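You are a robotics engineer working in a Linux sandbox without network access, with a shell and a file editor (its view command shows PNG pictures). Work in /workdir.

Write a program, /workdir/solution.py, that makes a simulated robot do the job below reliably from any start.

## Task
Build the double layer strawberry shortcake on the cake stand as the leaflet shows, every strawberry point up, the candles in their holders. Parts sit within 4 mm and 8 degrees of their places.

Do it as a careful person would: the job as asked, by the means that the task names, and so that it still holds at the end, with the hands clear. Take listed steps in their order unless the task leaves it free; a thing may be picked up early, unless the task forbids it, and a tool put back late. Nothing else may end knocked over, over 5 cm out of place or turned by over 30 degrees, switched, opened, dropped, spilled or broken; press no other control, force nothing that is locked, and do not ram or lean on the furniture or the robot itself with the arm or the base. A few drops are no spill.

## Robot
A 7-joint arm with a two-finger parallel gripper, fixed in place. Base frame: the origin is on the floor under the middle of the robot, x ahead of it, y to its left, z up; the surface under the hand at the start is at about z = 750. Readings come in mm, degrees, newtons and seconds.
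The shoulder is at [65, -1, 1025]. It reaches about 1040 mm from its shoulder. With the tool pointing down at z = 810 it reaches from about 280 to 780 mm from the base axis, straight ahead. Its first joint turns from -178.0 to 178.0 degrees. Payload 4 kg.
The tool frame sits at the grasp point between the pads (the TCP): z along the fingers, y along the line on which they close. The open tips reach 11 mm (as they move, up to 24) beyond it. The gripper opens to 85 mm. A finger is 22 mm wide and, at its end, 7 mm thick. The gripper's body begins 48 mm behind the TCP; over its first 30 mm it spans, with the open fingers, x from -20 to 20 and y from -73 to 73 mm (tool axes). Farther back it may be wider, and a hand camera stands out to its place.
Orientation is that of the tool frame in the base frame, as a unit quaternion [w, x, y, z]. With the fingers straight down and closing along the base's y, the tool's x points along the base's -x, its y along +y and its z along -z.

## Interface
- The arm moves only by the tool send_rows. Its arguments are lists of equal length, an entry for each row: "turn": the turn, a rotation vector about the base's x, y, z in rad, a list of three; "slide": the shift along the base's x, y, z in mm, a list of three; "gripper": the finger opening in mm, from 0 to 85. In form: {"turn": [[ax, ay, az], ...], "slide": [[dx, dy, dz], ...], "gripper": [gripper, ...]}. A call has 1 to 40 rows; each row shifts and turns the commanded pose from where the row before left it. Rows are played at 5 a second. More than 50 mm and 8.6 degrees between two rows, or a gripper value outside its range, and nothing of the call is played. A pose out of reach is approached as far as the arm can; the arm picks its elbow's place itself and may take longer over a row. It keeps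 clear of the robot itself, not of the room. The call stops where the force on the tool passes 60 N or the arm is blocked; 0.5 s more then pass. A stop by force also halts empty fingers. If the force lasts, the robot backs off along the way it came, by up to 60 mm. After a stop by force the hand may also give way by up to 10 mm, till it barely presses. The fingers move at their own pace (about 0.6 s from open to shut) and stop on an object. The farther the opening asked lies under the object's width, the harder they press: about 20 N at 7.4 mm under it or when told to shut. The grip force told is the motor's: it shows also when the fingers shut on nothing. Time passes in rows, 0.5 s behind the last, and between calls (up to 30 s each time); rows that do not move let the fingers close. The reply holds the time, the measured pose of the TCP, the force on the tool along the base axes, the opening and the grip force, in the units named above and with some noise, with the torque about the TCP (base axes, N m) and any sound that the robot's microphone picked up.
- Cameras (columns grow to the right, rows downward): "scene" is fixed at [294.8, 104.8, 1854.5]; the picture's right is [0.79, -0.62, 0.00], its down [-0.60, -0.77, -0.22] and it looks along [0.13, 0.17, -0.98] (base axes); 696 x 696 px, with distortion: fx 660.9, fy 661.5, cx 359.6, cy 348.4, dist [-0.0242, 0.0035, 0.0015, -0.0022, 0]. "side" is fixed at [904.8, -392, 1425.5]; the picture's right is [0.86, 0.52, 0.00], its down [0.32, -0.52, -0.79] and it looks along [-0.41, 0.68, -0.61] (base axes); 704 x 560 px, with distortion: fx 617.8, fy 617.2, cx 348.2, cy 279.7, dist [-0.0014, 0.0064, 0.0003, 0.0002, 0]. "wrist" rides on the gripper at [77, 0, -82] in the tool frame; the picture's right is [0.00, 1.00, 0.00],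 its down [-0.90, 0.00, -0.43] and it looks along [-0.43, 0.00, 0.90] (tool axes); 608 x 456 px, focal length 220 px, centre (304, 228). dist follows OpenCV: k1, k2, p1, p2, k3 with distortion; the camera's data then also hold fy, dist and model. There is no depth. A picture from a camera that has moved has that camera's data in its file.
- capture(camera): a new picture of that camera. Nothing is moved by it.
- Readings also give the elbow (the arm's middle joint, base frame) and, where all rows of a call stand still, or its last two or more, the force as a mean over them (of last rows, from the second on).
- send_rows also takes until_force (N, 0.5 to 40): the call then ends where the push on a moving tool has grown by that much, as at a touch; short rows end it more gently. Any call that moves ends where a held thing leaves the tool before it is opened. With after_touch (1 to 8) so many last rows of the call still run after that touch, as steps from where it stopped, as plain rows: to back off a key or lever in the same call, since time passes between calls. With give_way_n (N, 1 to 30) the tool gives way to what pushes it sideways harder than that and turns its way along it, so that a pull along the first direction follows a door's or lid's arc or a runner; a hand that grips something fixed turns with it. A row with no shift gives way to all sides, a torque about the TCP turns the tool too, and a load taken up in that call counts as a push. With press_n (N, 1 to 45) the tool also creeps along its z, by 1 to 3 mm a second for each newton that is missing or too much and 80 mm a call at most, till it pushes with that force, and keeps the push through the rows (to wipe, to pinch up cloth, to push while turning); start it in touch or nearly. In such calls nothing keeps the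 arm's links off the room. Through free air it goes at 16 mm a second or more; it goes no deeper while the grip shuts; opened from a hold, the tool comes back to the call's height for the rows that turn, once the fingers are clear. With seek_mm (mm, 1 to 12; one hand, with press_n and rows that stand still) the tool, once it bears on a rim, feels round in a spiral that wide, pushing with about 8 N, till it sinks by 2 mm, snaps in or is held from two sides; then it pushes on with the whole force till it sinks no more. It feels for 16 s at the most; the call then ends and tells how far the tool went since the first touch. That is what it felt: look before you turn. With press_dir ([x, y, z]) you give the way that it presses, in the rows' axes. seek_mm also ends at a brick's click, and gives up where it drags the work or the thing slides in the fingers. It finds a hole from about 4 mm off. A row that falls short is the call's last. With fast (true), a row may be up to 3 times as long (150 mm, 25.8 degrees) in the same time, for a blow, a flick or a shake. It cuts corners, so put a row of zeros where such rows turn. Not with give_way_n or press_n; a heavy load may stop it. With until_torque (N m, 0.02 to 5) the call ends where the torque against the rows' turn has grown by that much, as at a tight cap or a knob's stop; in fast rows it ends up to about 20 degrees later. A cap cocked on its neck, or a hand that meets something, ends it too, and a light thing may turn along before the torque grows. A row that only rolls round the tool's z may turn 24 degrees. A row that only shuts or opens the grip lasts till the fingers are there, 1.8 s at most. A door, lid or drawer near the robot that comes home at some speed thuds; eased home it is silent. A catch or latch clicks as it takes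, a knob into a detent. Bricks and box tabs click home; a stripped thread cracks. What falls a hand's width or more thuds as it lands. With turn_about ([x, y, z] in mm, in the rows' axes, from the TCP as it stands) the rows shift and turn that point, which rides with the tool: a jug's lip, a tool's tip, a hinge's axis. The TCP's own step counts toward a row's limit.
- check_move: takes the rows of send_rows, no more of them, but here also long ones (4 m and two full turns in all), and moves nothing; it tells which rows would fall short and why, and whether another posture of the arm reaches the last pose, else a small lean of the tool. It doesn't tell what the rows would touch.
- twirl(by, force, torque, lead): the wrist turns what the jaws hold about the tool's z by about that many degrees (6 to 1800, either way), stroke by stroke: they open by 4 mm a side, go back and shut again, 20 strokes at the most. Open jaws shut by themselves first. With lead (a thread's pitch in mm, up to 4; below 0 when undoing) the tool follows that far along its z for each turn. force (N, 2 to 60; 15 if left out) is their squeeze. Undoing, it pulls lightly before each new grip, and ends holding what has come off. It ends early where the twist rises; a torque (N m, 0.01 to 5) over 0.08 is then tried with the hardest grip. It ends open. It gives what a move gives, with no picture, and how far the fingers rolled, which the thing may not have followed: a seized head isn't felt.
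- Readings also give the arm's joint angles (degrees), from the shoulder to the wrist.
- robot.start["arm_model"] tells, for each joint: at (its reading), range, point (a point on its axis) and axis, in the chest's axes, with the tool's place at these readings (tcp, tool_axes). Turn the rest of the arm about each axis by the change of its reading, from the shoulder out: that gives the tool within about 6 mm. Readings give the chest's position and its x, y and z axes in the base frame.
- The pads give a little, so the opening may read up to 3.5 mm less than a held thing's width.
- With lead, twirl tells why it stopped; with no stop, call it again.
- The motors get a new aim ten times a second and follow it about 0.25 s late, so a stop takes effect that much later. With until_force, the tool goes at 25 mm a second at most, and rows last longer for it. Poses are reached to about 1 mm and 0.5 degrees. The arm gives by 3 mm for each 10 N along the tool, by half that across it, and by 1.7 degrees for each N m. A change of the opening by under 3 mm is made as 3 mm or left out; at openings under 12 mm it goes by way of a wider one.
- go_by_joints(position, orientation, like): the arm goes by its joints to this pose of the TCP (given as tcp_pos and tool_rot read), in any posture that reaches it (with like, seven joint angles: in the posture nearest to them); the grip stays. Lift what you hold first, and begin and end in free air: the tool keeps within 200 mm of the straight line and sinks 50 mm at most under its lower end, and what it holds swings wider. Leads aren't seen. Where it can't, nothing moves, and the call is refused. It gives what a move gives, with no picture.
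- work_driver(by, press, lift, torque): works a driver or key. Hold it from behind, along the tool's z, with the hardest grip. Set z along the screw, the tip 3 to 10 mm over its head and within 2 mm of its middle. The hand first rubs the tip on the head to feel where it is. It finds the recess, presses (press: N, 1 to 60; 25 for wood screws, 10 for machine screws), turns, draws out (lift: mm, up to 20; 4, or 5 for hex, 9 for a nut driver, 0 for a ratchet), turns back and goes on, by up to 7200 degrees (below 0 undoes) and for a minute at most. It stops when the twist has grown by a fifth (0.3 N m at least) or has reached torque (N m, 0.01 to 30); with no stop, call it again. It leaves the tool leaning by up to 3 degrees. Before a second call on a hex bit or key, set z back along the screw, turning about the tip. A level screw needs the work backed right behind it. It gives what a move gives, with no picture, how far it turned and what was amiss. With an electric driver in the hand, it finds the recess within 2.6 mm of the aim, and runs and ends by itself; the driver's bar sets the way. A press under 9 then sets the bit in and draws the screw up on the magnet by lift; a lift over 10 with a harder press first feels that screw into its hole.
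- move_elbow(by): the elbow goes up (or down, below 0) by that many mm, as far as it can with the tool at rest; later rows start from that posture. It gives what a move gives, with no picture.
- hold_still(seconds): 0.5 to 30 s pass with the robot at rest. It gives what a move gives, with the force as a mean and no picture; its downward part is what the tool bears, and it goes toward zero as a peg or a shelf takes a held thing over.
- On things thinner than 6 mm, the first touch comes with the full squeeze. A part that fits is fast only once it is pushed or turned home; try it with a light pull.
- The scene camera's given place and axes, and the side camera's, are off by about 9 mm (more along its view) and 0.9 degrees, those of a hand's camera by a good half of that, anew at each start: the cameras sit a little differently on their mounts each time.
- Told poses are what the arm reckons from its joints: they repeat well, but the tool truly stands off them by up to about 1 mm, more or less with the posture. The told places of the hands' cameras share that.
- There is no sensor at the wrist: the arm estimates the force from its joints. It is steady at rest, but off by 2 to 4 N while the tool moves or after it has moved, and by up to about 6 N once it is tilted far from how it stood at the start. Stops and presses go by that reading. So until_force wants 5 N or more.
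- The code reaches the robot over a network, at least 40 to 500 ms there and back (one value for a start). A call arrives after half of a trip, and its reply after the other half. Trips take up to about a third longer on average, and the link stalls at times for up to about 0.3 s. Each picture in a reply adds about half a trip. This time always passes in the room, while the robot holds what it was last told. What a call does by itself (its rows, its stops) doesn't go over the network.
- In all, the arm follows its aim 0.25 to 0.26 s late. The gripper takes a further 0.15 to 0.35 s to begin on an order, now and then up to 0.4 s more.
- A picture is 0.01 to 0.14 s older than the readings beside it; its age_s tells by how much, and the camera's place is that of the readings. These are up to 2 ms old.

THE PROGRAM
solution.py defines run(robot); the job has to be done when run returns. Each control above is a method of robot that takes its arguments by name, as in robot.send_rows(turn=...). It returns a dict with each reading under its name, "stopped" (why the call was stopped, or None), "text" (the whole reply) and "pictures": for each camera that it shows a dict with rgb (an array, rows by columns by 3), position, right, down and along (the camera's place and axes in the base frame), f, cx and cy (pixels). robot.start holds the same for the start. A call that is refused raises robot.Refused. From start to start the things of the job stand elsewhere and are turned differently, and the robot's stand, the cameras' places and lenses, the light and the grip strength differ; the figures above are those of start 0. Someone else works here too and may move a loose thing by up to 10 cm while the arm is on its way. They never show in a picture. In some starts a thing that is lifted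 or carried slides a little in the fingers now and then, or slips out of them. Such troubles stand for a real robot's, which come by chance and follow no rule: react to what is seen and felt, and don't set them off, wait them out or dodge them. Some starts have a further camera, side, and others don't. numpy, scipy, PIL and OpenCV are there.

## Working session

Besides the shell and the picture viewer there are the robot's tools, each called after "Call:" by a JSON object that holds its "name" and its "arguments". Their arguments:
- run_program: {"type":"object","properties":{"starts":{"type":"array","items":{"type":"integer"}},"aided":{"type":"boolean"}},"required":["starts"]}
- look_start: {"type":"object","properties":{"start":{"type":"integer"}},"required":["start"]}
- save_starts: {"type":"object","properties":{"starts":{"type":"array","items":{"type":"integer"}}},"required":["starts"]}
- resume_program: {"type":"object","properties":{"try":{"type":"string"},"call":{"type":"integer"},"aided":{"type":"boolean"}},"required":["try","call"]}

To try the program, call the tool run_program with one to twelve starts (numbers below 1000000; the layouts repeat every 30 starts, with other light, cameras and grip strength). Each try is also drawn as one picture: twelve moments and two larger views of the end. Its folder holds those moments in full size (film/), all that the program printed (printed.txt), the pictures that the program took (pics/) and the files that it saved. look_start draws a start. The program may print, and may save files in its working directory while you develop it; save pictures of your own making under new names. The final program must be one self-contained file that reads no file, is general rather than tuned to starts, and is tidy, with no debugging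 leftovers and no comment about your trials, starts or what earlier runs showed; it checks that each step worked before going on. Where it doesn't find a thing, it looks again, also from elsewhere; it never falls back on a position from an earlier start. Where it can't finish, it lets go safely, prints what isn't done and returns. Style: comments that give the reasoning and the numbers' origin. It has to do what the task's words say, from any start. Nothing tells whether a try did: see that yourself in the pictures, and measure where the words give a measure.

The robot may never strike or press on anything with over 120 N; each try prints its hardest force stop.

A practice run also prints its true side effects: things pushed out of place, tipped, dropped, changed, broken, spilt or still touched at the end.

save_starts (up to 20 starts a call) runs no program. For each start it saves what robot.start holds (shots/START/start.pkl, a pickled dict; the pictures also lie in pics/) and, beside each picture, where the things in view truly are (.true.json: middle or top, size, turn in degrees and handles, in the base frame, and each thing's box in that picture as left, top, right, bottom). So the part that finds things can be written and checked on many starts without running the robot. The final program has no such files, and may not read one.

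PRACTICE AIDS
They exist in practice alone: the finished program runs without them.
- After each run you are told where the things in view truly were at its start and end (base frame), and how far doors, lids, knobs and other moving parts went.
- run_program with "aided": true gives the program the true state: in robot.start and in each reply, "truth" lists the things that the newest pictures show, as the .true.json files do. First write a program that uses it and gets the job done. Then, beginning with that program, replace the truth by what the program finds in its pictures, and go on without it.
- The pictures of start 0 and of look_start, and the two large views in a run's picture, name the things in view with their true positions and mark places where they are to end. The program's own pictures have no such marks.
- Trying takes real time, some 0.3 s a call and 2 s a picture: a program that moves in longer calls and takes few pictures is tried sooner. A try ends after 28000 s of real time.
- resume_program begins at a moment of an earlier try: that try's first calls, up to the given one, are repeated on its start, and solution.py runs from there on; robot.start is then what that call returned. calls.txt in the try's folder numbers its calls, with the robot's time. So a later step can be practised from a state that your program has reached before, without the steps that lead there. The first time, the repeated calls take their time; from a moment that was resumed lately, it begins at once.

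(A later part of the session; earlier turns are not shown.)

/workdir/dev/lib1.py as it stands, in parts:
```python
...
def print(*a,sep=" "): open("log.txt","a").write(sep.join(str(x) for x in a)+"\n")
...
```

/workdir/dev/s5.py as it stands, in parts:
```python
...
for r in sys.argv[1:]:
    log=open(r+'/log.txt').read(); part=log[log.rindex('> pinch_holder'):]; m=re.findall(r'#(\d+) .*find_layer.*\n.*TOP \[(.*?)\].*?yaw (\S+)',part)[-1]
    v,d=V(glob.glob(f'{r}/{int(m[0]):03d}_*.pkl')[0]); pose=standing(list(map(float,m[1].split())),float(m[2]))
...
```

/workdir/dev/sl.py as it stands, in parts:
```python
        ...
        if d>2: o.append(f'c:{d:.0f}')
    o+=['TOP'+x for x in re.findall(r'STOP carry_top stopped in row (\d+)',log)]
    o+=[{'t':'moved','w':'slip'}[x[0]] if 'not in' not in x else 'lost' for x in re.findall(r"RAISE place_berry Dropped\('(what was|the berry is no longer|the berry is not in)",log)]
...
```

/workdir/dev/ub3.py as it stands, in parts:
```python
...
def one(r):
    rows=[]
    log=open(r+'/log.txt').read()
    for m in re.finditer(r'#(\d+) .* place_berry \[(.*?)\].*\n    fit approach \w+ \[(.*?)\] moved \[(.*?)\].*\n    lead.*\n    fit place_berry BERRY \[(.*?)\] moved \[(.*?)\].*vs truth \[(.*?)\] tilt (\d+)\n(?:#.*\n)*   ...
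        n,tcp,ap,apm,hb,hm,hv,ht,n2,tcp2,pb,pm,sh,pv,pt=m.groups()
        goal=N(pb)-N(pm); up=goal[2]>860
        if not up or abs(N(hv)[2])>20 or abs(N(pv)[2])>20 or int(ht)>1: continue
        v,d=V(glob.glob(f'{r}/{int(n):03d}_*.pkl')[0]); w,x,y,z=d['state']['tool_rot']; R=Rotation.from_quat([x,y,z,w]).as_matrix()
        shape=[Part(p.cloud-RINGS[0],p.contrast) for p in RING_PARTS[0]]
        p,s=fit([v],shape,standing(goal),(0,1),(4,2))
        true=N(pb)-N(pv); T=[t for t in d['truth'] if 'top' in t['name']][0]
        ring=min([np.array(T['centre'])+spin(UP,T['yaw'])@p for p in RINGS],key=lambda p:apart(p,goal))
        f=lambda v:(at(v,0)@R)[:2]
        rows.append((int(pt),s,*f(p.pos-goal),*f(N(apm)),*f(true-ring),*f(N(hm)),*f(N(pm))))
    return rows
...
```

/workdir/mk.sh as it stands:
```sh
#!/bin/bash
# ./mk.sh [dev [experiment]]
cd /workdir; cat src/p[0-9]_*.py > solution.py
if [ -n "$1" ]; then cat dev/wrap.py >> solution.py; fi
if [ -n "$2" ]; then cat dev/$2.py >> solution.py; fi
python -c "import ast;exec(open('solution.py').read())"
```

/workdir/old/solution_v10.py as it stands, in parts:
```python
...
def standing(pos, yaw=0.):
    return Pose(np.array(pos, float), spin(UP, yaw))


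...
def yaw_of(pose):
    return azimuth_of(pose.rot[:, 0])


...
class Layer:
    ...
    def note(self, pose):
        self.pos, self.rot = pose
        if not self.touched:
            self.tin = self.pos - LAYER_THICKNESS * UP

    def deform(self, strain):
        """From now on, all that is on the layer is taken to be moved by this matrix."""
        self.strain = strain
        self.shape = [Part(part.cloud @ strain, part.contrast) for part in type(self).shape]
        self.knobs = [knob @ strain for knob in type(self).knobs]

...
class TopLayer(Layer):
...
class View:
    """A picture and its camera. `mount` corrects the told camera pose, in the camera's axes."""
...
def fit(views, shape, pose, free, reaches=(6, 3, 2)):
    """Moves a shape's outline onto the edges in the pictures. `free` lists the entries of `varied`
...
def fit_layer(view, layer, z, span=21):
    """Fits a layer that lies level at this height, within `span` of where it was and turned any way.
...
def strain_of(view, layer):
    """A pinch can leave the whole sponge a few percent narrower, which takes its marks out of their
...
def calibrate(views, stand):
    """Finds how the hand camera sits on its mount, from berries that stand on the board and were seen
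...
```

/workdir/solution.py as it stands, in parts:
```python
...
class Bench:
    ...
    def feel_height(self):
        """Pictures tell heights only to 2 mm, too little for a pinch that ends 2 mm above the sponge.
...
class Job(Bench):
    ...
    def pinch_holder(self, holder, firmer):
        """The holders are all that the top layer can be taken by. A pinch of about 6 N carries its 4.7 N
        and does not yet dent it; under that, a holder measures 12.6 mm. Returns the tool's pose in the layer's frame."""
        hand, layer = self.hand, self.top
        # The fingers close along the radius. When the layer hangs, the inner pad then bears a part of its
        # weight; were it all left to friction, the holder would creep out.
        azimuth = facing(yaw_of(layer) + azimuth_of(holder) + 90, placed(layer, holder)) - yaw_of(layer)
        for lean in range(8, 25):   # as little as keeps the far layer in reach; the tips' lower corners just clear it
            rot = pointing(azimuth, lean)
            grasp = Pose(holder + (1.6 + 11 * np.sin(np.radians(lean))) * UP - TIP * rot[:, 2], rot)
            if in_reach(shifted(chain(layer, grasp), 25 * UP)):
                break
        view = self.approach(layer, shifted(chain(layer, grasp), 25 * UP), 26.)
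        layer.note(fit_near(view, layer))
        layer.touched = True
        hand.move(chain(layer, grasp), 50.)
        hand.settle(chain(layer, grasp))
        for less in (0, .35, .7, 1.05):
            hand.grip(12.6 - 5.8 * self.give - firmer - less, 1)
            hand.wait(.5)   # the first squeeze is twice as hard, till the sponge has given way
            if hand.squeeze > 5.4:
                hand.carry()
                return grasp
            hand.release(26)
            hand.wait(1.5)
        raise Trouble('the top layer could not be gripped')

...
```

View /workdir/runs/086_start26/film.png

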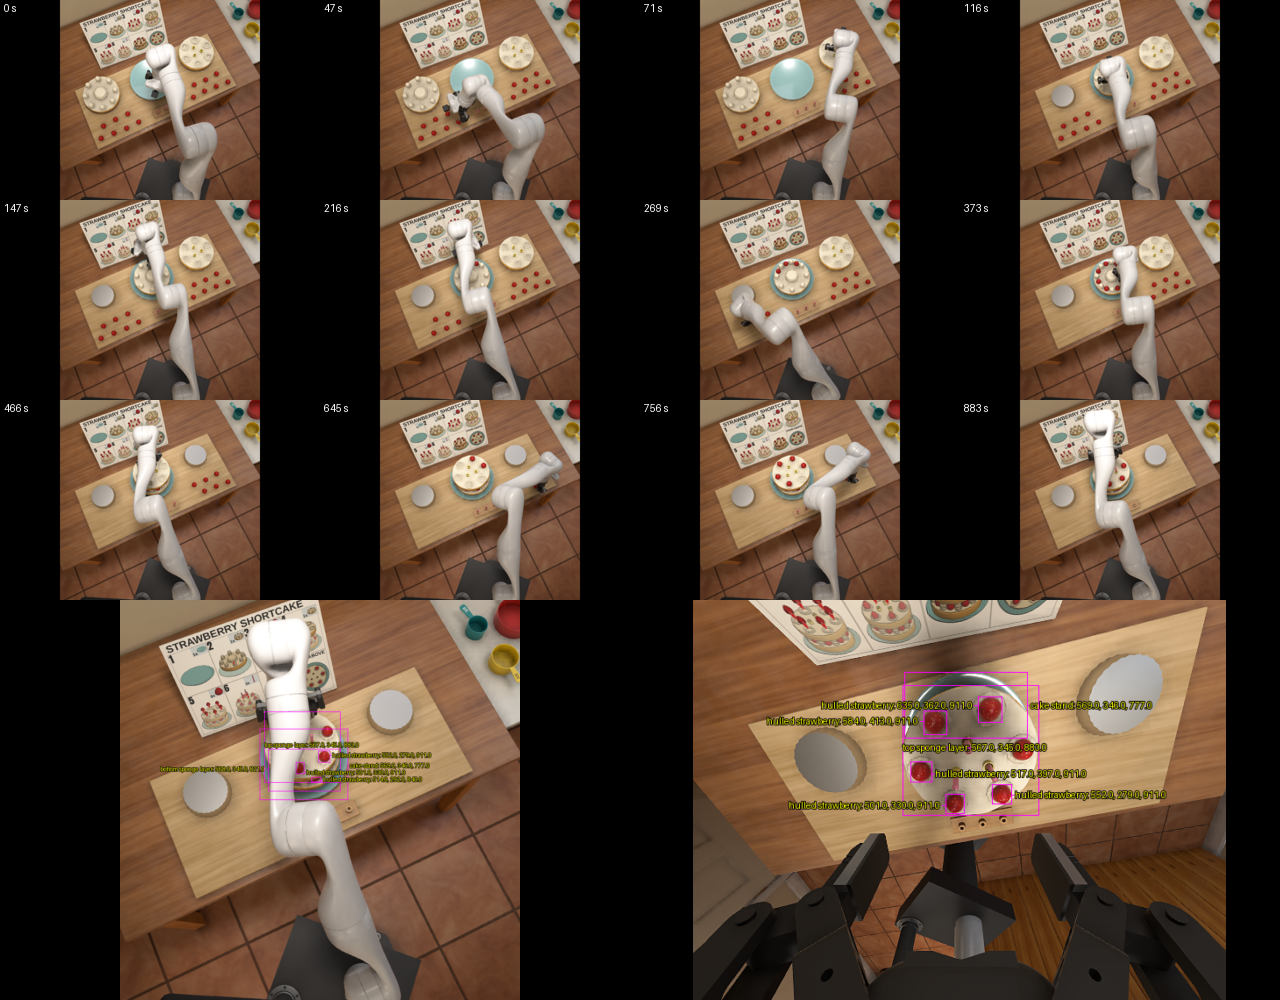

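```bash
cd /workdir; cat > dev/sc2.py <<'EOF'
import numpy as np,sys
def flat(a,r): return r*np.array([np.cos(np.radians(a)),np.sin(np.radians(a))])
def score(name,st,bot,top,L,U,yaw=-45,ty=-45):
    st,bot,top=map(np.array,(st,bot,top))
    e=lambda P,c,n,r,y:[min(np.linalg.norm(np.array(p)-c-flat(y+360/n*k,r)) for k in range(n)) for p in P]
    print(name,'bot %.1f top %.1f'%(np.linalg.norm(bot-st),np.linalg.norm(top-st)),'| lower max %.1f'%max(e(L,st,8,76,yaw)),'| upper vs stand',np.round(e(U,st,6,72,yaw),1),'vs layer',np.round(e(U,top,6,72,ty),1))
if __name__=='__main__':
  P=lambda s:[tuple(map(float,x.split(','))) for x in s.split()]
  score(20,(565,344),(565,344),(566,344),P('566,268 512,291 489,345 512,399 565,420 620,398 641,344 619,290'),P('514,394 636,363 547,274 585,414 497,325'))
  score(21,(554,365),(554,366),(554,366),P('554,290 500,312 478,366 501,420 554,441 609,418 630,365 606,312'),P('503,417 624,385 536,296 573,434 485,347'))
  score(22,(547,365),(547,364),(548,366),P('547,289 493,311 471,365 493,418 547,440 601,419 623,364 600,311'),P('496,417 617,385 528,297 567,436 477,348'))
  score(23,(547,365),(547,365),(548,365),P('547,290 494,311 472,365 493,418 547,441 601,419 624,365 601,311'),P('498,417 618,384 530,296 567,435 479,346'))
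  score(24,(528,388),(528,388),(528,388),P('528,311 474,335 452,389 474,442 529,464 583,441 603,386 581,333'),P('478,439 598,406 510,319 548,457 459,370'),-46)
  score(25,(547,365),(547,366),(548,364),P('548,290 494,312 471,367 493,419 547,441 601,418 622,365 601,312'),P('497,416 617,384 530,295 566,435 478,346'))
  score(26,(569,346),(568,345),(567,345),P('568,269 514,292 492,346 515,399 569,422 623,399 643,345 621,292'),P('517,397 635,362 552,279 584,413 501,330'))
  score(27,(486,381),(487,382),(487,382),P('487,305 433,327 410,382 433,434 486,457 541,435 563,381 539,327'),P('435,432 556,401 469,312 504,451 417,363'),-44)
  score(28,(547,365),(547,365),(547,364),P('547,289 494,312 470,365 493,418 547,441 601,419 624,366 601,311'),P('496,415 616,383 529,295 565,434 478,346'))
  score(29,(547,365),(547,365),(547,365),P('547,289 494,311 470,365 493,418 547,441 602,418 622,364 601,311'),P('497,416 616,383 529,297 565,435 478,346'))
EOF
python dev/sc2.py; awk '$2>400 && $2<620' runs/086_start26/calls.txt | tr '\n' ';' | sed 's/ s send_rows/ R/g; s/ s capture/ C/g; s/ s hold_still/ H/g'; echo; ls runs/086_start26/pics | grep png | tr '\n' ' '; python - <<'EOF'
import cv2,numpy as np,glob
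ims=[]
for s in range(20,30):
    f=sorted(glob.glob(f'/workdir/runs/086_start{s}/pics/*wrist.png'))[-1]; im=cv2.imread(f)[20:340,140:470].copy(); cv2.putText(im,str(s),(5,25),0,.9,(255,255,255),2); ims.append(im)
cv2.imwrite('/workdir/view/a.png',np.vstack([np.hstack(ims[:5]),np.hstack(ims[5:])]))
EOF
```

```text
20 bot 0.0 top 1.0 | lower max 1.5 | upper vs stand [0.9 1.5 0.8 1.4 1.6] vs layer [1.4 0.6 0.6 0.6 0.7]
21 bot 1.0 top 1.0 | lower max 1.9 | upper vs stand [1.1 1.4 0.8 0.7 0.8] vs layer [0.1 0.6 0.8 1.6 0.7]
22 bot 1.0 top 1.4 | lower max 1.0 | upper vs stand [1.1 1.4 1.6 2.  1.7] vs layer [1.1 0.7 1.5 0.6 1.6]
23 bot 0.0 top 1.0 | lower max 1.0 | upper vs stand [2.2 1.5 1.7 1.4 1.6] vs layer [1.4 0.6 0.8 0.6 0.7]
24 bot 0.0 top 0.0 | lower max 1.7 | upper vs stand [0.8 0.6 1.9 0.3 1. ] vs layer [0.9 0.8 0.8 1.5 0.8]
25 bot 1.0 top 1.4 | lower max 2.0 | upper vs stand [0.9 0.6 1.7 0.6 0.7] vs layer [1.1 1.5 0.8 1.6 0.8]
26 bot 1.4 top 2.2 | lower max 2.2 | upper vs stand [1.1 4.4 3.  4.4 3.1] vs layer [1.4 2.3 5.1 2.3 5.1]
27 bot 1.4 top 1.4 | lower max 2.3 | upper vs stand [1.3 0.8 1.  0.6 1.9] vs layer [1.4 0.7 0.8 1.7 0.6]
28 bot 0.0 top 1.0 | lower max 1.4 | upper vs stand [0.9 0.8 0.8 0.8 0.7] vs layer [0.1 0.7 0.8 0.8 0.8]
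29 bot 0.0 top 0.0 | lower max 1.5 | upper vs stand [0.9 0.8 1.7 0.8 0.7] vs layer [0.9 0.8 1.7 0.8 0.7]
197 402.7 R;198 402.9 C;199 405.6 R;200 406.9 R;201 408.2 R;202 409.6 R;203 411.3 R;204 412.8 R;205 414.7 R;206 414.9 C;207 418.2 R;208 418.4 C;209 423.9 R;210 424.1 C;211 426.6 R;212 427.9 R;213 429.2 R;214 430.5 R;215 432.0 R;216 433.3 H;217 442.3 R;218 443.5 H;219 444.7 R;220 446.8 R;221 449.0 H;222 450.9 R;223 456.7 R;224 457.0 C;225 460.7 R;226 462.6 R;227 465.1 R;228 466.4 R;229 468.0 R;230 471.3 R;231 473.2 R;232 476.2 R;233 477.5 R;234 479.0 R;235 483.8 R;236 484.0 C;237 487.7 R;238 489.6 R;239 492.2 R;240 493.5 R;241 495.1 R;242 498.4 R;243 500.4 R;244 503.0 R;245 504.3 R;246 505.8 R;247 511.0 R;248 511.2 C;249 514.7 R;250 516.6 R;251 519.2 R;252 520.5 R;253 522.0 R;254 526.2 R;255 528.1 R;256 530.7 R;257 532.0 R;258 533.5 R;259 538.9 R;260 539.1 C;261 543.0 R;262 545.0 R;263 547.7 R;264 549.0 R;265 550.5 R;266 555.7 R;267 557.6 R;268 560.2 R;269 561.5 R;270 563.0 R;271 568.6 R;272 568.8 C;273 576.0 R;274 576.2 C;275 578.6 R;276 580.0 R;277 581.3 R;278 582.6 R;279 583.7 R;280 585.0 H;281 586.5 R;282 591.9 R;283 592.1 C;284 594.9 R;285 596.2 R;286 597.5 R;287 598.9 R;288 600.6 R;289 602.3 R;290 604.3 R;291 604.5 C;292 608.6 R;293 608.9 C;294 611.3 R;295 612.6 R;296 614.0 R;297 615.3 R;298 616.4 R;299 617.6 H;300 619.2 R;
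000_scene.png 000_side.png 000_wrist.png 004_wrist.png 013_wrist.png 015_wrist.png 018_wrist.png 021_wrist.png 024_wrist.png 027_wrist.png 030_wrist.png 033_wrist.png 035_wrist.png 038_wrist.png 041_wrist.png 054_wrist.png 056_wrist.png 058_wrist.png 068_wrist.png 077_wrist.png 079_wrist.png 090_wrist.png 095_wrist.png 100_wrist.png 102_wrist.png 113_wrist.png 122_wrist.png 124_wrist.png 134_wrist.png 143_wrist.png 145_wrist.png 155_wrist.png 164_wrist.png 166_wrist.png 173_wrist.png 182_wrist.png 184_wrist.png 190_wrist.png 192_wrist.png 197_wrist.png 199_wrist.png 209_wrist.png 217_wrist.png 219_wrist.png 235_wrist.png 244_wrist.png 246_wrist.png 248_wrist.png 263_wrist.png 276_wrist.png 289_wrist.png 302_wrist.png 315_wrist.png 317_wrist.png 327_wrist.png 335_wrist.png 337_wrist.png 347_wrist.png 352_wrist.png 354_wrist.png 367_wrist.png 375_wrist.png 377_wrist.png 386_wrist.png 394_wrist.png 396_wrist.png 405_wrist.png 413_wrist.png 415_wrist.png 425_wrist.png 431_wrist.png 433_wrist.png 435_wrist.png 443_wrist.png 452_wrist.png 454_wrist.png 462_wrist.png 471_wrist.png 473_wrist.png 481_wrist.png 489_wrist.png 491_wrist.png 493_wrist.png 
```

View /workdir/view/a.png

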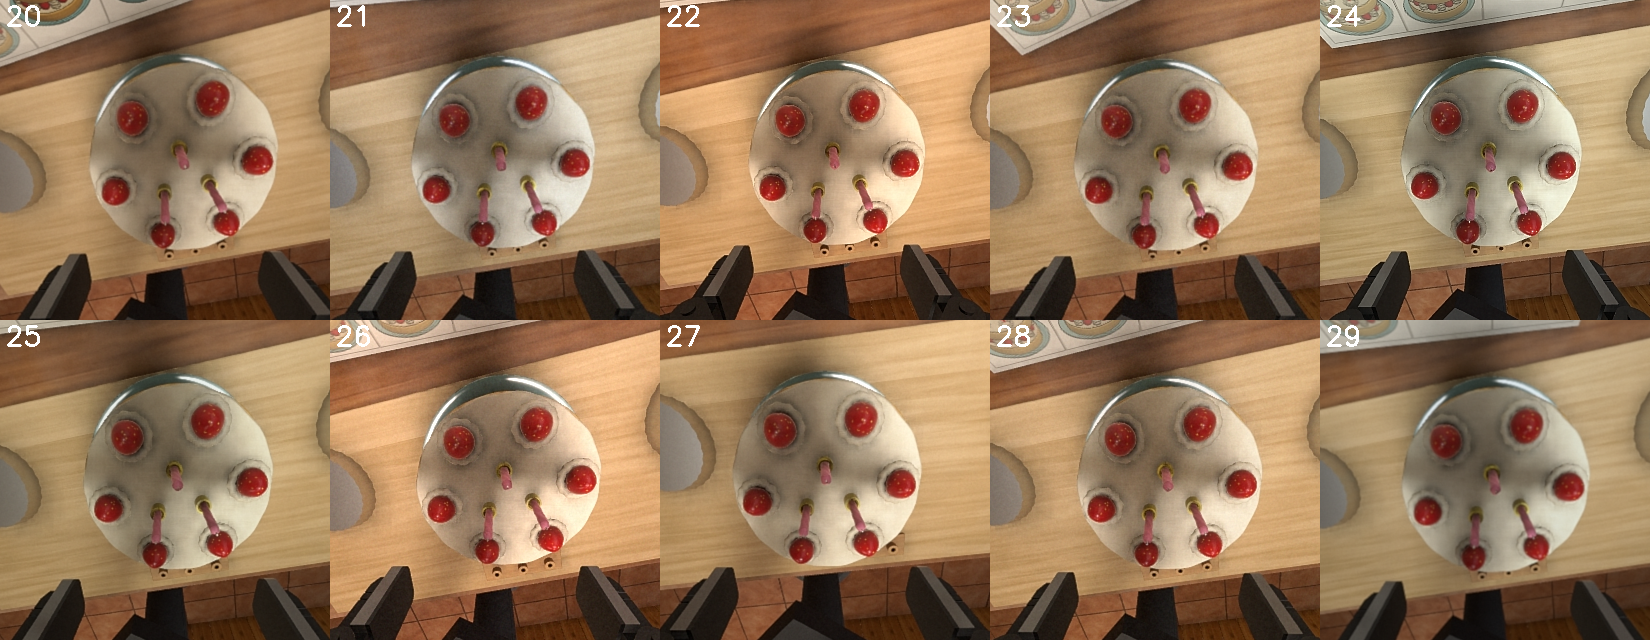

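```bash
cd /workdir; python - <<'EOF'
import re,glob
for r in sorted(glob.glob('runs/0[6-8]*_start*')):
    try: log=open(r+'/log.txt').read()
    except: continue
    if '> pinch_holder' not in log or '12.6 - 5.8' not in open(r+'/solution.py').read(): continue
    seg=log[log.index('> pinch_holder'):]
    g=re.findall(r'grip (pinch_holder|carry_top) (\S+) -> (\S+)',seg)
    st=re.findall(r'strain TopLayer (\S+)',seg)
    db=re.findall(r'grip draw_bottom 19.0 -> (\S+)',log)
    mx=re.findall(r'w0.0/(\S+)|STOP feel_height.* 0.0 (\S+)',log)
    print(r[5:],'max',mx and ''.join(mx[0]),'peak',db,'|',' '.join(f'{b}>{c}' for a,b,c in g if b!='26.0'),'| strain',st, 'STOP' if 'STOP carry_top' in seg else '')
EOF
```

```text
075_start100 max 16.6 peak ['22.1/8.3'] | 10.4>14.5/10.5 -1>13.2/7.9 -1>26.0/0.1 | strain ['0.0', '0.0'] 
075_start152 max 17.9 peak ['22.3/7.4'] | 10.0>14.9/11.3 -1>13.3/8.7 -1>26.4/0.1 | strain ['0.0', '0.0'] 
075_start154 max 27.5 peak ['20.9/9.2'] | 11.4>13.9/17.3 -1>12.8/8.3 -1>26.4/0.0 | strain ['0.8', '1.0', '0.8'] 
075_start155 max 33.7 peak ['20.9/7.4'] | 11.1>14.1/12.2 -1>12.8/7.6 -1>25.5/0.0 | strain ['0.0', '0.0', '0.0'] 
075_start157 max 21.2 peak ['21.1/7.1'] | 10.9>14.4/12.7 -1>13.3/8.6 -1>26.5/0.2 | strain ['0.0', '0.0', '0.0'] 
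075_start158 max 29.3 peak ['20.4/8.6'] | 11.6>12.8/10.0 -1>12.4/7.0 -1>26.4/0.0 | strain ['0.1', '0.1', '0.1'] 
075_start162 max 23.0 peak ['20.7/7.2'] | 11.2>14.3/11.3 -1>13.3/7.9 -1>25.5/0.1 | strain ['0.0', '0.0'] 
075_start164 max 16.8 peak ['21.6/7.6'] | 10.6>14.3/12.3 -1>13.2/9.1 -1>26.3/0.1 | strain ['0.0', '0.0'] 
075_start167 max 29.4 peak ['20.7/7.8'] | 11.3>14.0/15.2 -1>12.3/16.7 -1>26.3/0.1 | strain ['1.3', '0.9'] 
075_start30 max 33.8 peak ['20.1/6.3'] | 11.6>14.5/17.5 -1>12.9/10.5 -1>26.4/0.1 | strain ['0.1', '0.2', '0.1'] 
075_start43 max 25.8 peak ['20.5/8.3'] | 11.6>14.4/15.5 -1>12.9/8.6 -1>25.5/0.1 | strain ['2.4', '2.2', '2.4'] 
079_start125 max 34.5 peak ['20.5/8.5'] | 11.6>14.4/19.1 -1>12.2/8.3 -1>26.3/0.0 | strain ['0.0', '0.0', '0.0', '0.0'] 
079_start183 max 22.7 peak ['21.1/7.1'] | 10.9>14.1/12.9 -1>12.9/8.8 -1>26.3/0.0 | strain ['0.3', '0.3'] 
079_start186 max 24.7 peak ['20.7/9.0'] | 11.5>14.1/13.7 -1>12.9/9.2 -1>25.5/0.0 | strain ['1.3', '1.2', '1.5'] 
079_start189 max 16.4 peak ['21.6/8.9'] | 10.9>14.4/12.0 -1>13.0/9.8 -1>26.3/0.0 | strain ['0.0', '0.0'] 
079_start191 max 20.2 peak ['21.2/9.0'] | 11.2>14.8/11.2 -1>13.1/8.1 -1>25.6/0.1 | strain ['0.0', '0.0'] 
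079_start193 max 24.3 peak ['21.6/8.2'] | 10.8>14.3/11.8 -1>12.9/7.7 -1>26.3/0.1 | strain ['2.1', '2.3'] 
079_start198 max 17.7 peak ['21.6/9.1'] | 10.9>14.8/11.7 -1>13.2/8.6 -1>26.0/0.1 | strain ['0.0', '0.0'] 
079_start199 max 34.3 peak ['20.0/9.8'] | 11.6>14.4/18.3 -1>12.4/6.9 -1>26.4/0.1 | strain ['0.6', '0.6'] 
079_start30 max 34.0 peak ['20.1/6.1'] | 11.6>14.5/18.7 -1>12.9/6.2 -1>26.1/0.0 | strain ['0.0', '0.0', '0.0'] 
079_start40 max 34.0 peak ['20.0/6.9'] | 11.6>14.4/18.1 -1>12.8/9.1 -1>25.6/0.1 | strain ['0.8', '0.7', '0.8'] 
079_start43 max 25.5 peak ['20.9/8.4'] | 11.3>14.1/18.5 -1>12.5/9.6 -1>26.2/0.1 | strain ['2.4', '2.5', '2.4'] 
081_start211 max 26.0 peak ['21.2/10.3'] | 11.4>14.5/13.3 -1>12.8/8.6 -1>25.5/0.0 | strain ['0.0', '0.0'] 
081_start212 max 28.1 peak ['20.8/8.5'] | 11.4>14.4/15.0 -1>12.8/9.2 -1>26.4/0.1 | strain ['0.0', '0.0'] 
081_start213 max 17.3 peak ['21.1/5.8'] | 10.5>14.4/13.2 -1>12.9/9.2 -1>25.7/0.2 | strain ['0.0', '0.0', '0.0'] 
081_start214 max 32.2 peak ['20.7/7.0'] | 11.2>14.4/12.1 -1>13.1/8.0 -1>25.6/0.2 | strain ['0.0', '0.0'] 
081_start215 max 18.5 peak ['20.8/9.8'] | 11.5>14.5/16.2 -1>13.2/6.9 -1>25.5/0.0 | strain ['0.0', '0.0'] 
081_start216 max 29.3 peak ['20.5/8.6'] | 11.6>14.3/15.4 -1>12.7/6.1 -1>26.0/0.0 | strain ['0.0'] 
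081_start217 max 24.2 peak ['20.8/9.4'] | 11.5>13.3/9.8 -1>12.7/8.6 -1>26.5/0.1 | strain ['0.2', '0.1', '0.1'] 
081_start218 max 33.4 peak ['20.4/7.2'] | 11.5>14.4/18.3 -1>12.4/10.7 -1>26.4/0.1 | strain ['1.1', '1.2', '1.2'] 
081_start219 max 35.3 peak ['20.3/6.5'] | 11.4>14.0/14.0 -1>12.9/8.4 -1>26.5/0.1 | strain ['0.0', '0.0'] 
081_start222 max 30.1 peak ['20.6/8.8'] | 11.5>14.3/12.9 -1>13.3/7.8 -1>25.5/0.1 | strain ['0.0', '0.0', '0.0'] 
```

```bash
cd /workdir; cat runs/086_start26/pics/248_wrist.json; cat > dev/st26.py <<'EOF'
import json,glob,sys
exec(open('old/solution_v10.py').read())
np.set_printoptions(precision=1,suppress=True)
from PIL import Image
def load(n,mount=np.zeros(6),run='086_start26'):
    d=json.load(open(f'runs/{run}/pics/{n:03d}_wrist.json')); d['rgb']=np.array(Image.open(f'runs/{run}/pics/{n:03d}_wrist.png').convert('RGB')); return View(d,mount)
views=[load(n) for n in (4,13,15,18,21,24,27,30)]
mount,_=calibrate(views,standing([569,346,762.]))
print(mount)
L=TopLayer(); L.note(standing([567,345,894.7],-45)); L.touched=True
for n in (248,263,276,289,302,315,317):
    v=load(n,mount); p,lead=fit_layer(v,L,894.7,21); L.note(p); S=strain_of(v,L); L.deform(S); p=fit([v],L.shape,L.pose,(0,1,5),(3,2))[0]; L.note(p)
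    print(n,p.pos,round(yaw_of(p),1),round(lead,1),round(100*(3-np.trace(S)),1))
ims=[load(n).rgb for n in (235,244,246,248)]
cv2.imwrite('view/a.png',np.vstack([np.hstack(ims[:2]),np.hstack(ims[2:])])[...,::-1])
EOF
python dev/st26.py
```

```text
{"position": [842.6, 156.2, 978.6], "right": [-0.5733, -0.8193, 0.0033], "down": [-0.8029, 0.5627, 0.1972], "along": [-0.1634, 0.1103, -0.9804], "f": 220.1, "cx": 304.0, "cy": 228.0, "age_s": 0.083}[-0.   3.6  3.8  0.3 -0.1 -0. ]
248 [570.  327.  894.7] -32.5 4.3 0.0
263 [571.  346.8 894.7] -43.3 10.6 4.6
276 [568.3 345.2 894.7] -46.1 13.8 4.2
289 [569.  346.8 894.7] -44.5 12.6 4.4
302 [568.9 343.7 894.7] -46.5 18.9 4.7
315 [568.2 346.8 894.7] -45.1 15.6 4.3
317 [589.2 364.8 894.7] -17.6 2.4 0.0[ WARN:0@6.217] global loadsave.cpp:1063 imwrite_ Unsupported depth image for selected encoder is fallbacked to CV_8U.
```

View /workdir/view/a.png

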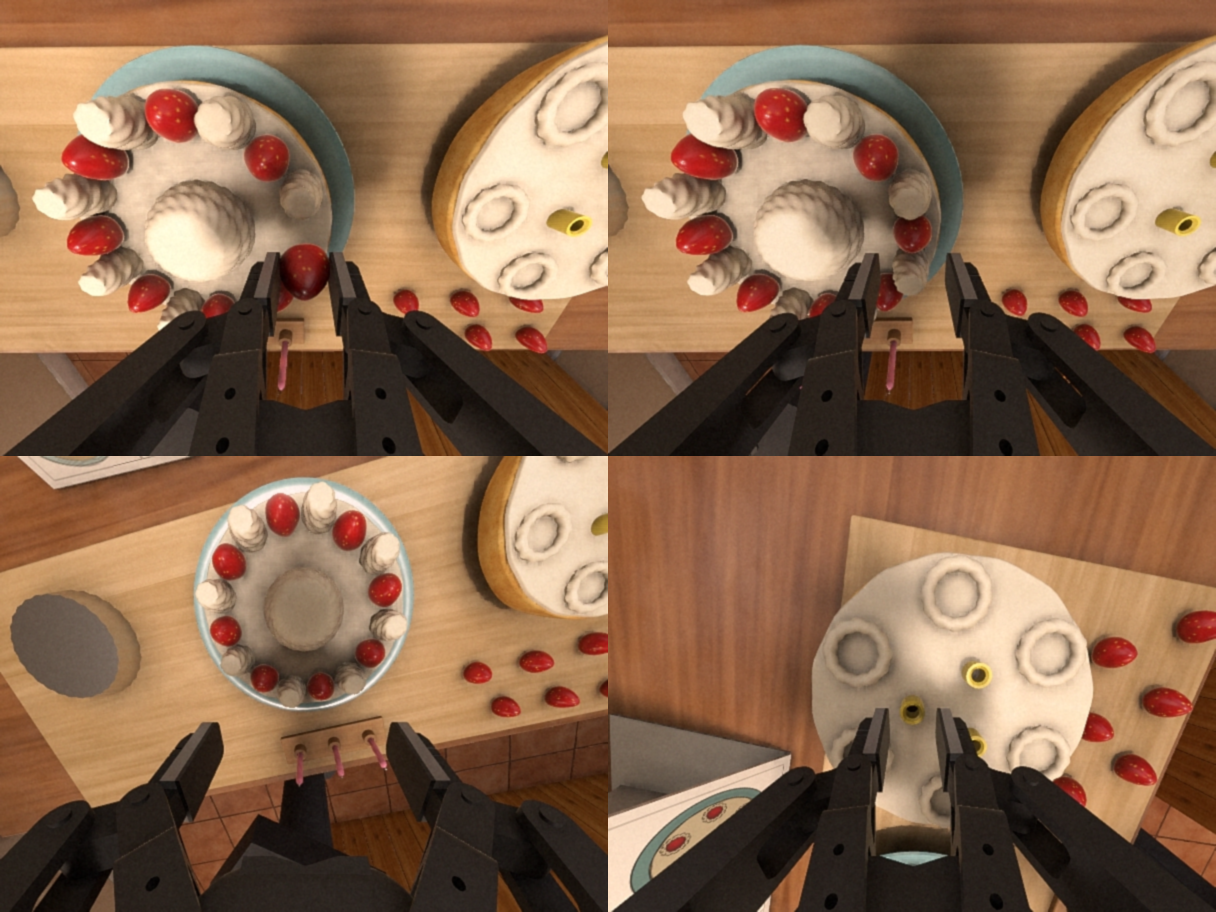

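```bash
cd /workdir; cat > dev/g19.py <<'EOF'

def experiment(robot):
    print(robot.start['text'])
EOF
./mk.sh dev g19
```

```text
(no output)
```

Call:
{"name": "resume_program", "arguments": {"try": "086_start26", "call": 214, "aided": true}}

```text
start 26: the program ran to its end; ended at 431 s after 0 calls; force stops 0; side effects: none; picture: runs/087_start26/film.png
truly, at the start (base frame, mm): cake stand middle [569.0, 346.0, 777.0], turned -45.0 degrees; bottom sponge layer middle [385.0, 566.0, 825.0], turned -35.0 degrees; top sponge layer middle [787.0, 161.0, 816.0], turned -35.0 degrees; hulled strawberry middle [319.0, 330.0, 777.0], turned -45.0 degrees; hulled strawberry middle [340.0, 402.0, 777.0], turned 2.0 degrees; hulled strawberry middle [265.0, 379.0, 777.0], turned 49.0 degrees; hulled strawberry middle [289.0, 453.0, 777.0], turned 96.0 degrees; hulled strawberry middle [218.0, 433.0, 777.0], turned 143.0 degrees; hulled strawberry middle [234.0, 500.0, 777.0], turned -170.0 degrees; hulled strawberry middle [169.0, 486.0, 777.0], turned -123.0 degrees; hulled strawberry middle [550.0, 95.0, 777.0], turned -76.0 degrees; hulled strawberry middle [620.0, 114.0, 777.0], turned -29.0 degrees; hulled strawberry middle [605.0, 48.0, 777.0], turned 18.0 degrees; hulled strawberry middle [670.0, 62.0, 777.0], turned 65.0 degrees; hulled strawberry middle [654.0, -5.0, 777.0], turned 112.0 degrees; hulled strawberry middle [725.0, 15.0, 777.0], turned 159.0 degrees
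truly, at the end (base frame, mm): cake stand middle [569.0, 346.0, 777.0], turned -45.0 degrees; bottom sponge layer middle [568.0, 345.0, 821.0], turned -45.0 degrees; top sponge layer middle [787.0, 161.0, 816.0], turned -35.0 degrees; hulled strawberry middle [569.0, 269.0, 840.0], turned -66.0 degrees; hulled strawberry middle [514.0, 292.0, 840.0], turned -19.0 degrees; hulled strawberry middle [492.0, 346.0, 840.0], turned 28.0 degrees; hulled strawberry middle [514.0, 399.0, 840.0], turned 77.0 degrees; hulled strawberry middle [569.0, 422.0, 840.0], turned 116.0 degrees; hulled strawberry middle [624.0, 400.0, 840.0], turned 158.0 degrees; hulled strawberry middle [643.0, 345.0, 840.0], turned -165.0 degrees; hulled strawberry middle [622.0, 292.0, 840.0], turned -61.0 degrees; hulled strawberry middle [620.0, 114.0, 777.0], turned -29.0 degrees; hulled strawberry middle [605.0, 48.0, 777.0], turned 18.0 degrees; hulled strawberry middle [670.0, 62.0, 777.0], turned 65.0 degrees; hulled strawberry middle [654.0, -5.0, 777.0], turned 112.0 degrees; hulled strawberry middle [725.0, 15.0, 777.0], turned 159.0 degrees
time: 430.5
tcp_pos: [798.4, 187.2, 854.8]
tool_rot: [0.038, 0.947, -0.298, 0.116]
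force: [-1.0, 1.3, 2.1]
mean force: [-0.97, 1.32, 2.08]
torque: [0.05, -0.01, 0.04]
width: 26.4
grip_force: 0.0
joint angles: [20.4, 72.4, 13.1, 16.9, -1.4, 82.6, -52.2]
elbow: [438.0, 135.1, 1150.0]
joints allow a turn about the tool's z of: [120.0, -230.0]
chest position: [-0.1, 0.0, 1024.9]
chest axes: [[1.0, 0.0, 0.0], [0.0, 1.0, 0.0], [0.0, 0.0, 1.0]]
```

Call:
{"name": "resume_program", "arguments": {"try": "086_start26", "call": 217, "aided": true}}

```text
start 26: the program ran to its end; ended at 442 s after 0 calls; force stops 0; side effects: cake upper is still touched; picture: runs/088_start26/film.png
truly, at the start (base frame, mm): cake stand middle [569.0, 346.0, 777.0], turned -45.0 degrees; bottom sponge layer middle [385.0, 566.0, 825.0], turned -35.0 degrees; top sponge layer middle [787.0, 161.0, 816.0], turned -35.0 degrees; hulled strawberry middle [319.0, 330.0, 777.0], turned -45.0 degrees; hulled strawberry middle [340.0, 402.0, 777.0], turned 2.0 degrees; hulled strawberry middle [265.0, 379.0, 777.0], turned 49.0 degrees; hulled strawberry middle [289.0, 453.0, 777.0], turned 96.0 degrees; hulled strawberry middle [218.0, 433.0, 777.0], turned 143.0 degrees; hulled strawberry middle [234.0, 500.0, 777.0], turned -170.0 degrees; hulled strawberry middle [169.0, 486.0, 777.0], turned -123.0 degrees; hulled strawberry middle [550.0, 95.0, 777.0], turned -76.0 degrees; hulled strawberry middle [620.0, 114.0, 777.0], turned -29.0 degrees; hulled strawberry middle [605.0, 48.0, 777.0], turned 18.0 degrees; hulled strawberry middle [670.0, 62.0, 777.0], turned 65.0 degrees; hulled strawberry middle [654.0, -5.0, 777.0], turned 112.0 degrees; hulled strawberry middle [725.0, 15.0, 777.0], turned 159.0 degrees
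truly, at the end (base frame, mm): cake stand middle [569.0, 346.0, 777.0], turned -45.0 degrees; bottom sponge layer middle [568.0, 345.0, 821.0], turned -45.0 degrees; top sponge layer middle [570.0, 346.0, 883.0], turned -44.0 degrees; hulled strawberry middle [568.0, 269.0, 840.0], turned -63.0 degrees; hulled strawberry middle [514.0, 292.0, 840.0], turned -19.0 degrees; hulled strawberry middle [492.0, 346.0, 840.0], turned 28.0 degrees; hulled strawberry middle [514.0, 399.0, 840.0], turned 77.0 degrees; hulled strawberry middle [569.0, 422.0, 840.0], turned 116.0 degrees; hulled strawberry middle [624.0, 400.0, 840.0], turned 158.0 degrees; hulled strawberry middle [643.0, 345.0, 840.0], turned -165.0 degrees; hulled strawberry middle [622.0, 292.0, 840.0], turned -61.0 degrees; hulled strawberry middle [620.0, 114.0, 777.0], turned -29.0 degrees; hulled strawberry middle [605.0, 48.0, 777.0], turned 18.0 degrees; hulled strawberry middle [670.0, 62.0, 777.0], turned 65.0 degrees; hulled strawberry middle [654.0, -5.0, 777.0], turned 112.0 degrees; hulled strawberry middle [725.0, 15.0, 777.0], turned 159.0 degrees
time: 442.3
tcp_pos: [584.5, 369.6, 924.8]
tool_rot: [0.047, 0.915, -0.383, 0.116]
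force: [-0.2, 0.1, 2.3]
mean force: [0.4, 1.07, 4.8]
torque: [0.19, -0.04, -0.06]
width: 12.0
grip_force: 7.3
joint angles: [61.4, 57.2, 54.9, 53.1, -30.3, 80.6, -67.4]
elbow: [238.0, 309.1, 1248.0]
joints allow a turn about the tool's z of: [120.0, -270.0]
chest position: [-0.1, 0.0, 1024.9]
chest axes: [[1.0, 0.0, 0.0], [0.0, 1.0, 0.0], [0.0, 0.0, 1.0]]
stopped in row 40: the held thing left the tool; the commanded pose is now the measured one
```

Call:
{"name": "resume_program", "arguments": {"try": "086_start26", "call": 216, "aided": true}}

```text
start 26: the program ran to its end; ended at 433 s after 0 calls; force stops 0; side effects: cake upper is still touched; picture: runs/089_start26/film.png
truly, at the start (base frame, mm): cake stand middle [569.0, 346.0, 777.0], turned -45.0 degrees; bottom sponge layer middle [385.0, 566.0, 825.0], turned -35.0 degrees; top sponge layer middle [787.0, 161.0, 816.0], turned -35.0 degrees; hulled strawberry middle [319.0, 330.0, 777.0], turned -45.0 degrees; hulled strawberry middle [340.0, 402.0, 777.0], turned 2.0 degrees; hulled strawberry middle [265.0, 379.0, 777.0], turned 49.0 degrees; hulled strawberry middle [289.0, 453.0, 777.0], turned 96.0 degrees; hulled strawberry middle [218.0, 433.0, 777.0], turned 143.0 degrees; hulled strawberry middle [234.0, 500.0, 777.0], turned -170.0 degrees; hulled strawberry middle [169.0, 486.0, 777.0], turned -123.0 degrees; hulled strawberry middle [550.0, 95.0, 777.0], turned -76.0 degrees; hulled strawberry middle [620.0, 114.0, 777.0], turned -29.0 degrees; hulled strawberry middle [605.0, 48.0, 777.0], turned 18.0 degrees; hulled strawberry middle [670.0, 62.0, 777.0], turned 65.0 degrees; hulled strawberry middle [654.0, -5.0, 777.0], turned 112.0 degrees; hulled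 strawberry middle [725.0, 15.0, 777.0], turned 159.0 degrees
truly, at the end (base frame, mm): cake stand middle [569.0, 346.0, 777.0], turned -45.0 degrees; bottom sponge layer middle [568.0, 345.0, 821.0], turned -45.0 degrees; top sponge layer middle [787.0, 162.0, 816.0], turned -35.0 degrees; hulled strawberry middle [569.0, 269.0, 840.0], turned -66.0 degrees; hulled strawberry middle [514.0, 292.0, 840.0], turned -19.0 degrees; hulled strawberry middle [492.0, 346.0, 840.0], turned 28.0 degrees; hulled strawberry middle [514.0, 399.0, 840.0], turned 77.0 degrees; hulled strawberry middle [569.0, 422.0, 840.0], turned 116.0 degrees; hulled strawberry middle [624.0, 400.0, 840.0], turned 158.0 degrees; hulled strawberry middle [643.0, 345.0, 840.0], turned -165.0 degrees; hulled strawberry middle [622.0, 292.0, 840.0], turned -61.0 degrees; hulled strawberry middle [620.0, 114.0, 777.0], turned -29.0 degrees; hulled strawberry middle [605.0, 48.0, 777.0], turned 18.0 degrees; hulled strawberry middle [670.0, 62.0, 777.0], turned 65.0 degrees; hulled strawberry middle [654.0, -5.0, 777.0], turned 112.0 degrees; hulled strawberry middle [725.0, 15.0, 777.0], turned 159.0 degrees
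time: 433.3
tcp_pos: [798.0, 187.0, 855.5]
tool_rot: [0.036, 0.947, -0.299, 0.113]
force: [-0.5, 1.3, 2.1]
mean force: [-0.26, 1.28, 2.17]
torque: [-0.02, -0.08, -0.01]
width: 12.4
grip_force: 9.7
joint angles: [20.2, 72.5, 12.9, 16.4, -1.6, 83.1, -52.0]
elbow: [439.0, 133.1, 1150.0]
chest position: [-0.1, 0.0, 1024.9]
chest axes: [[1.0, 0.0, 0.0], [0.0, 1.0, 0.0], [0.0, 0.0, 1.0]]
```

```bash
cd /workdir; ls dev; for f in dev/g1[0-6].py; do echo "--- $f"; head -c 700 $f; done
```

```text
b1.py
ba0.py
c1.py
c2.py
c3.py
cal1.py
cal2.py
cal3.py
cal4.py
cand.py
cand1.py
car.sh
col.py
common.py
cov.py
cov2.py
cov3.py
crop.py
dent.py
dent2.py
dent3.py
dent4.py
dim1.py
dim2.py
dim3.py
dim4.py
ds.py
e1.py
e10.py
e11.py
e2.py
e3.py
e4.py
e5.py
e6.py
e7.py
e8.py
e9.py
emb.py
exp.py
f1.py
fw.py
g1.py
g10.py
g11.py
g12.py
g13.py
g14.py
g15.py
g16.py
g17.py
g18.py
g19.py
g2.py
g20.py
g3.py
geo.py
h1.py
he0.npy
k1.py
k10.py
k11.py
k12.py
k13.py
k14.py
k2.py
k3.py
k4.py
k5.py
k6.py
k7.py
k8.py
k9.py
leaf.py
leafplane.npy
lib0.py
lib1.py
m1.py
m2.py
m3.py
m4.py
m5.py
mont.py
mount.pkl
mount2.pkl
mount_lin.pkl
mount_lin2.pkl
mount_log.pkl
mount_nrm.pkl
moved.py
moved2.py
moved3.py
nud.py
rd.py
reach.py
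rect.py
s1.py
s10.py
s11.py
s12.py
s2.py
s3.py
s4.py
s5.py
s6.py
s7.py
s8.py
s9.py
sc2.py
score.py
shapes0.py
shares.py
sl.py
sl2.py
st26.py
sub.py
t1.py
t10.py
t11.py
t12.py
t13.py
t14.py
t15.py
t16.py
t2.py
t20.py
t21.py
t22.py
t23.py
t24.py
t25.py
t27.py
t28.py
t29.py
t3.py
t30.py
t31.py
t32.py
t33.py
t34.py
t35.py
t36.py
t4.py
t5.py
t6.py
t7.py
t8.py
t9.py
tilt1.py
tin.py
tin2.py
tin3.py
track.py
ub.py
ub2.py
ub3.py
v1.py
w1.py
wrap.py
--- dev/g10.py

def experiment(robot):
    job=Job(robot); hand=job.hand; job.survey()
    LOG('strength',job.strength)
    for n,orders in enumerate(((27.0,26.8,26.6,26.4,26.2,26.0),(25.8,25.6,25.4,25.2,25.0,24.6),(26.6,26.4,26.2,26.0,25.8,25.6))):
        berry=standing(job.loose['berry'].pop(0)); grasp=job.berry_grasp(berry,azimuth_of(berry.pos),(0,))
        job.travel(shifted(grasp,60*UP),40.); hand.move(grasp); hand.settle(grasp)
        for order in orders:
            o=[]
            for rows in (1,1,20,20):
                still=[[0.,0.,0.]]*rows; t=robot.state['time']
                r=robot.r.send_rows(turn=still,slide=still,gripper=[order]*rows); robot.state=r
                o.append(f"{r['wi--- dev/g11.py

def scale(job,layer,d):
    view=job.find_layer(layer,layer.pos[2]); P=np.array([s[:2] for s,_ in layer.marks])
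    Q=np.array([placed(chain(inverse(layer),_fit([view],parts,layer.pose,(0,1))[0]),s)[:2] for s,parts in layer.marks])
    M=np.linalg.lstsq(P,Q,rcond=None)[0]; e=np.cross(UP,d); return 100*(1-np.linalg.norm(d[:2]@M)/np.linalg.norm(e[:2]@M))
def experiment(robot):
    job=Job(robot); hand=job.hand; job.survey(); layer=job.bottom; layer.touched=True
    LOG('strength',job.strength)
    PROC={'A':((25.5,8),(19.3,8)),'B':((19.3,12),),'C':((26,8),(22.7,1),(19.4,8)),'D':((24.5,8),(19.6,8))}
    names='ABCD'; shift=int(job.strength*10)%4
    for n in range(8):
        name=names[(n+n//--- dev/g12.py

def experiment(robot):
    job=Job(robot); hand=job.hand; job.survey()
    LOG('strength',job.strength)
    def series(order,plan):
        o=[]
        for rows in plan:
            if rows: r=robot.r.send_rows(turn=[[0.,0.,0.]]*rows,slide=[[0.,0.,0.]]*rows,gripper=[order]*rows)
            else: r=robot.r.hold_still(seconds=.5)
            hand.readings=robot.state=r
            o.append(f"{r['width']}/{r['grip_force']}"+(f"(STOP {r['stopped'][11:18]})" if r['stopped'] else ''))
        hand.opening=order
        return ' '.join(o)
    candle=standing(job.loose['candle'][1]); grasp=Pose(candle.pos+CANDLE_GRIP*UP,pointing(azimuth_of(candle.pos)))
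    job.travel(shifted(grasp,55*UP),22.); s--- dev/g13.py

def experiment(robot):
    job=Job(robot); hand=job.hand; job.survey()
    layer=job.bottom
    peak=min(PEAKS,key=lambda p:apart(placed(layer,p),job.stand.pos))
    azimuth = facing(yaw_of(layer) + azimuth_of(peak), placed(layer, peak))
    grasp = chain(layer,Pose(peak + (TIP + 2.3) * UP, pointing(azimuth - yaw_of(layer))))
    job.travel(shifted(grasp,50*UP),40.); hand.move(grasp,60.)
    for opening in (25.5, 19): hand.grip(opening, 8)
    job.give=np.clip((hand.width - hand.opening) / hand.squeeze, .17, .5)
    LOG('trial k',round(1/job.give,1),hand.width,hand.squeeze)
    hand.release(40); hand.rise(45)
    layer=job.top
    for trial in range(2):
        holder = max(HOLDERS, key=lam--- dev/g14.py

def experiment(robot):
    job=Job(robot); hand=job.hand; job.survey()
    layer=job.bottom
    peak=min(PEAKS,key=lambda p:apart(placed(layer,p),job.stand.pos))
    azimuth = facing(yaw_of(layer) + azimuth_of(peak), placed(layer, peak))
    grasp = chain(layer,Pose(peak + (TIP + 2.3) * UP, pointing(azimuth - yaw_of(layer))))
    job.travel(shifted(grasp,50*UP),40.); hand.move(grasp,60.)
    for opening in (25.5, 19): hand.grip(opening, 8)
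    job.give=np.clip((hand.width - hand.opening) / hand.squeeze, .17, .5)
    LOG('trial k',round(1/job.give,1),hand.width,hand.squeeze)
    hand.release(40); hand.rise(45)
    layer=job.top
    E=lambda n:[ease(k+1,0,n) for k in range(n)]
    for trial i--- dev/g15.py

def experiment(robot):
    job=Job(robot); hand=job.hand; job.survey(); layer=job.bottom
    z=job.board+DISH_HEIGHT+LAYER_THICKNESS; goal=job.goal_of(layer,z)
    lead = azimuth_of(goal.pos - layer.pos) - (yaw_of(layer) + yaw_of(goal)) / 2
    peak = min(PEAKS, key=lambda peak: abs(wrap(azimuth_of(peak) - lead)))
    azimuth = facing(yaw_of(layer) + azimuth_of(peak)+RADIAL, placed(layer, peak))
    grasp = Pose(peak + (TIP + 2.3) * UP, pointing(azimuth - yaw_of(layer)))
    job.approach(layer, shifted(chain(layer, grasp), 50 * UP), 40.)
    start, end = chain(layer, grasp), chain(goal, grasp)
    layer.touched = True
    hand.move(start, 60.)
    for opening in (25.5, 19): hand.grip(openin--- dev/g16.py

def experiment(robot):
    job=Job(robot); hand=job.hand; job.survey(); layer=job.bottom
    z=job.board+DISH_HEIGHT+LAYER_THICKNESS; goal=job.goal_of(layer,z)
    o=[f'len {apart(layer.pos,goal.pos):.0f} yaw {yaw_of(layer)-yaw_of(goal):.0f}']
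    send=robot.r.send_rows
    class R:
        def __init__(s,r): s.r=r
        def __getattr__(s,n): return getattr(s.r,n)
        def send_rows(s,**k):
            r=s.r.send_rows(**k)
            if k['gripper'][0]<20: o.append(f"t{r['time']:.0f} {r['width']}/{r['grip_force']}"+('STOP' if r['stopped'] else ''))
            return r
    r0=robot.r; robot.r=R(r0)
    job.draw_bottom(z); robot.r=r0
    job.find_stand(); goal=job.goal_of(layer,z)
    
```

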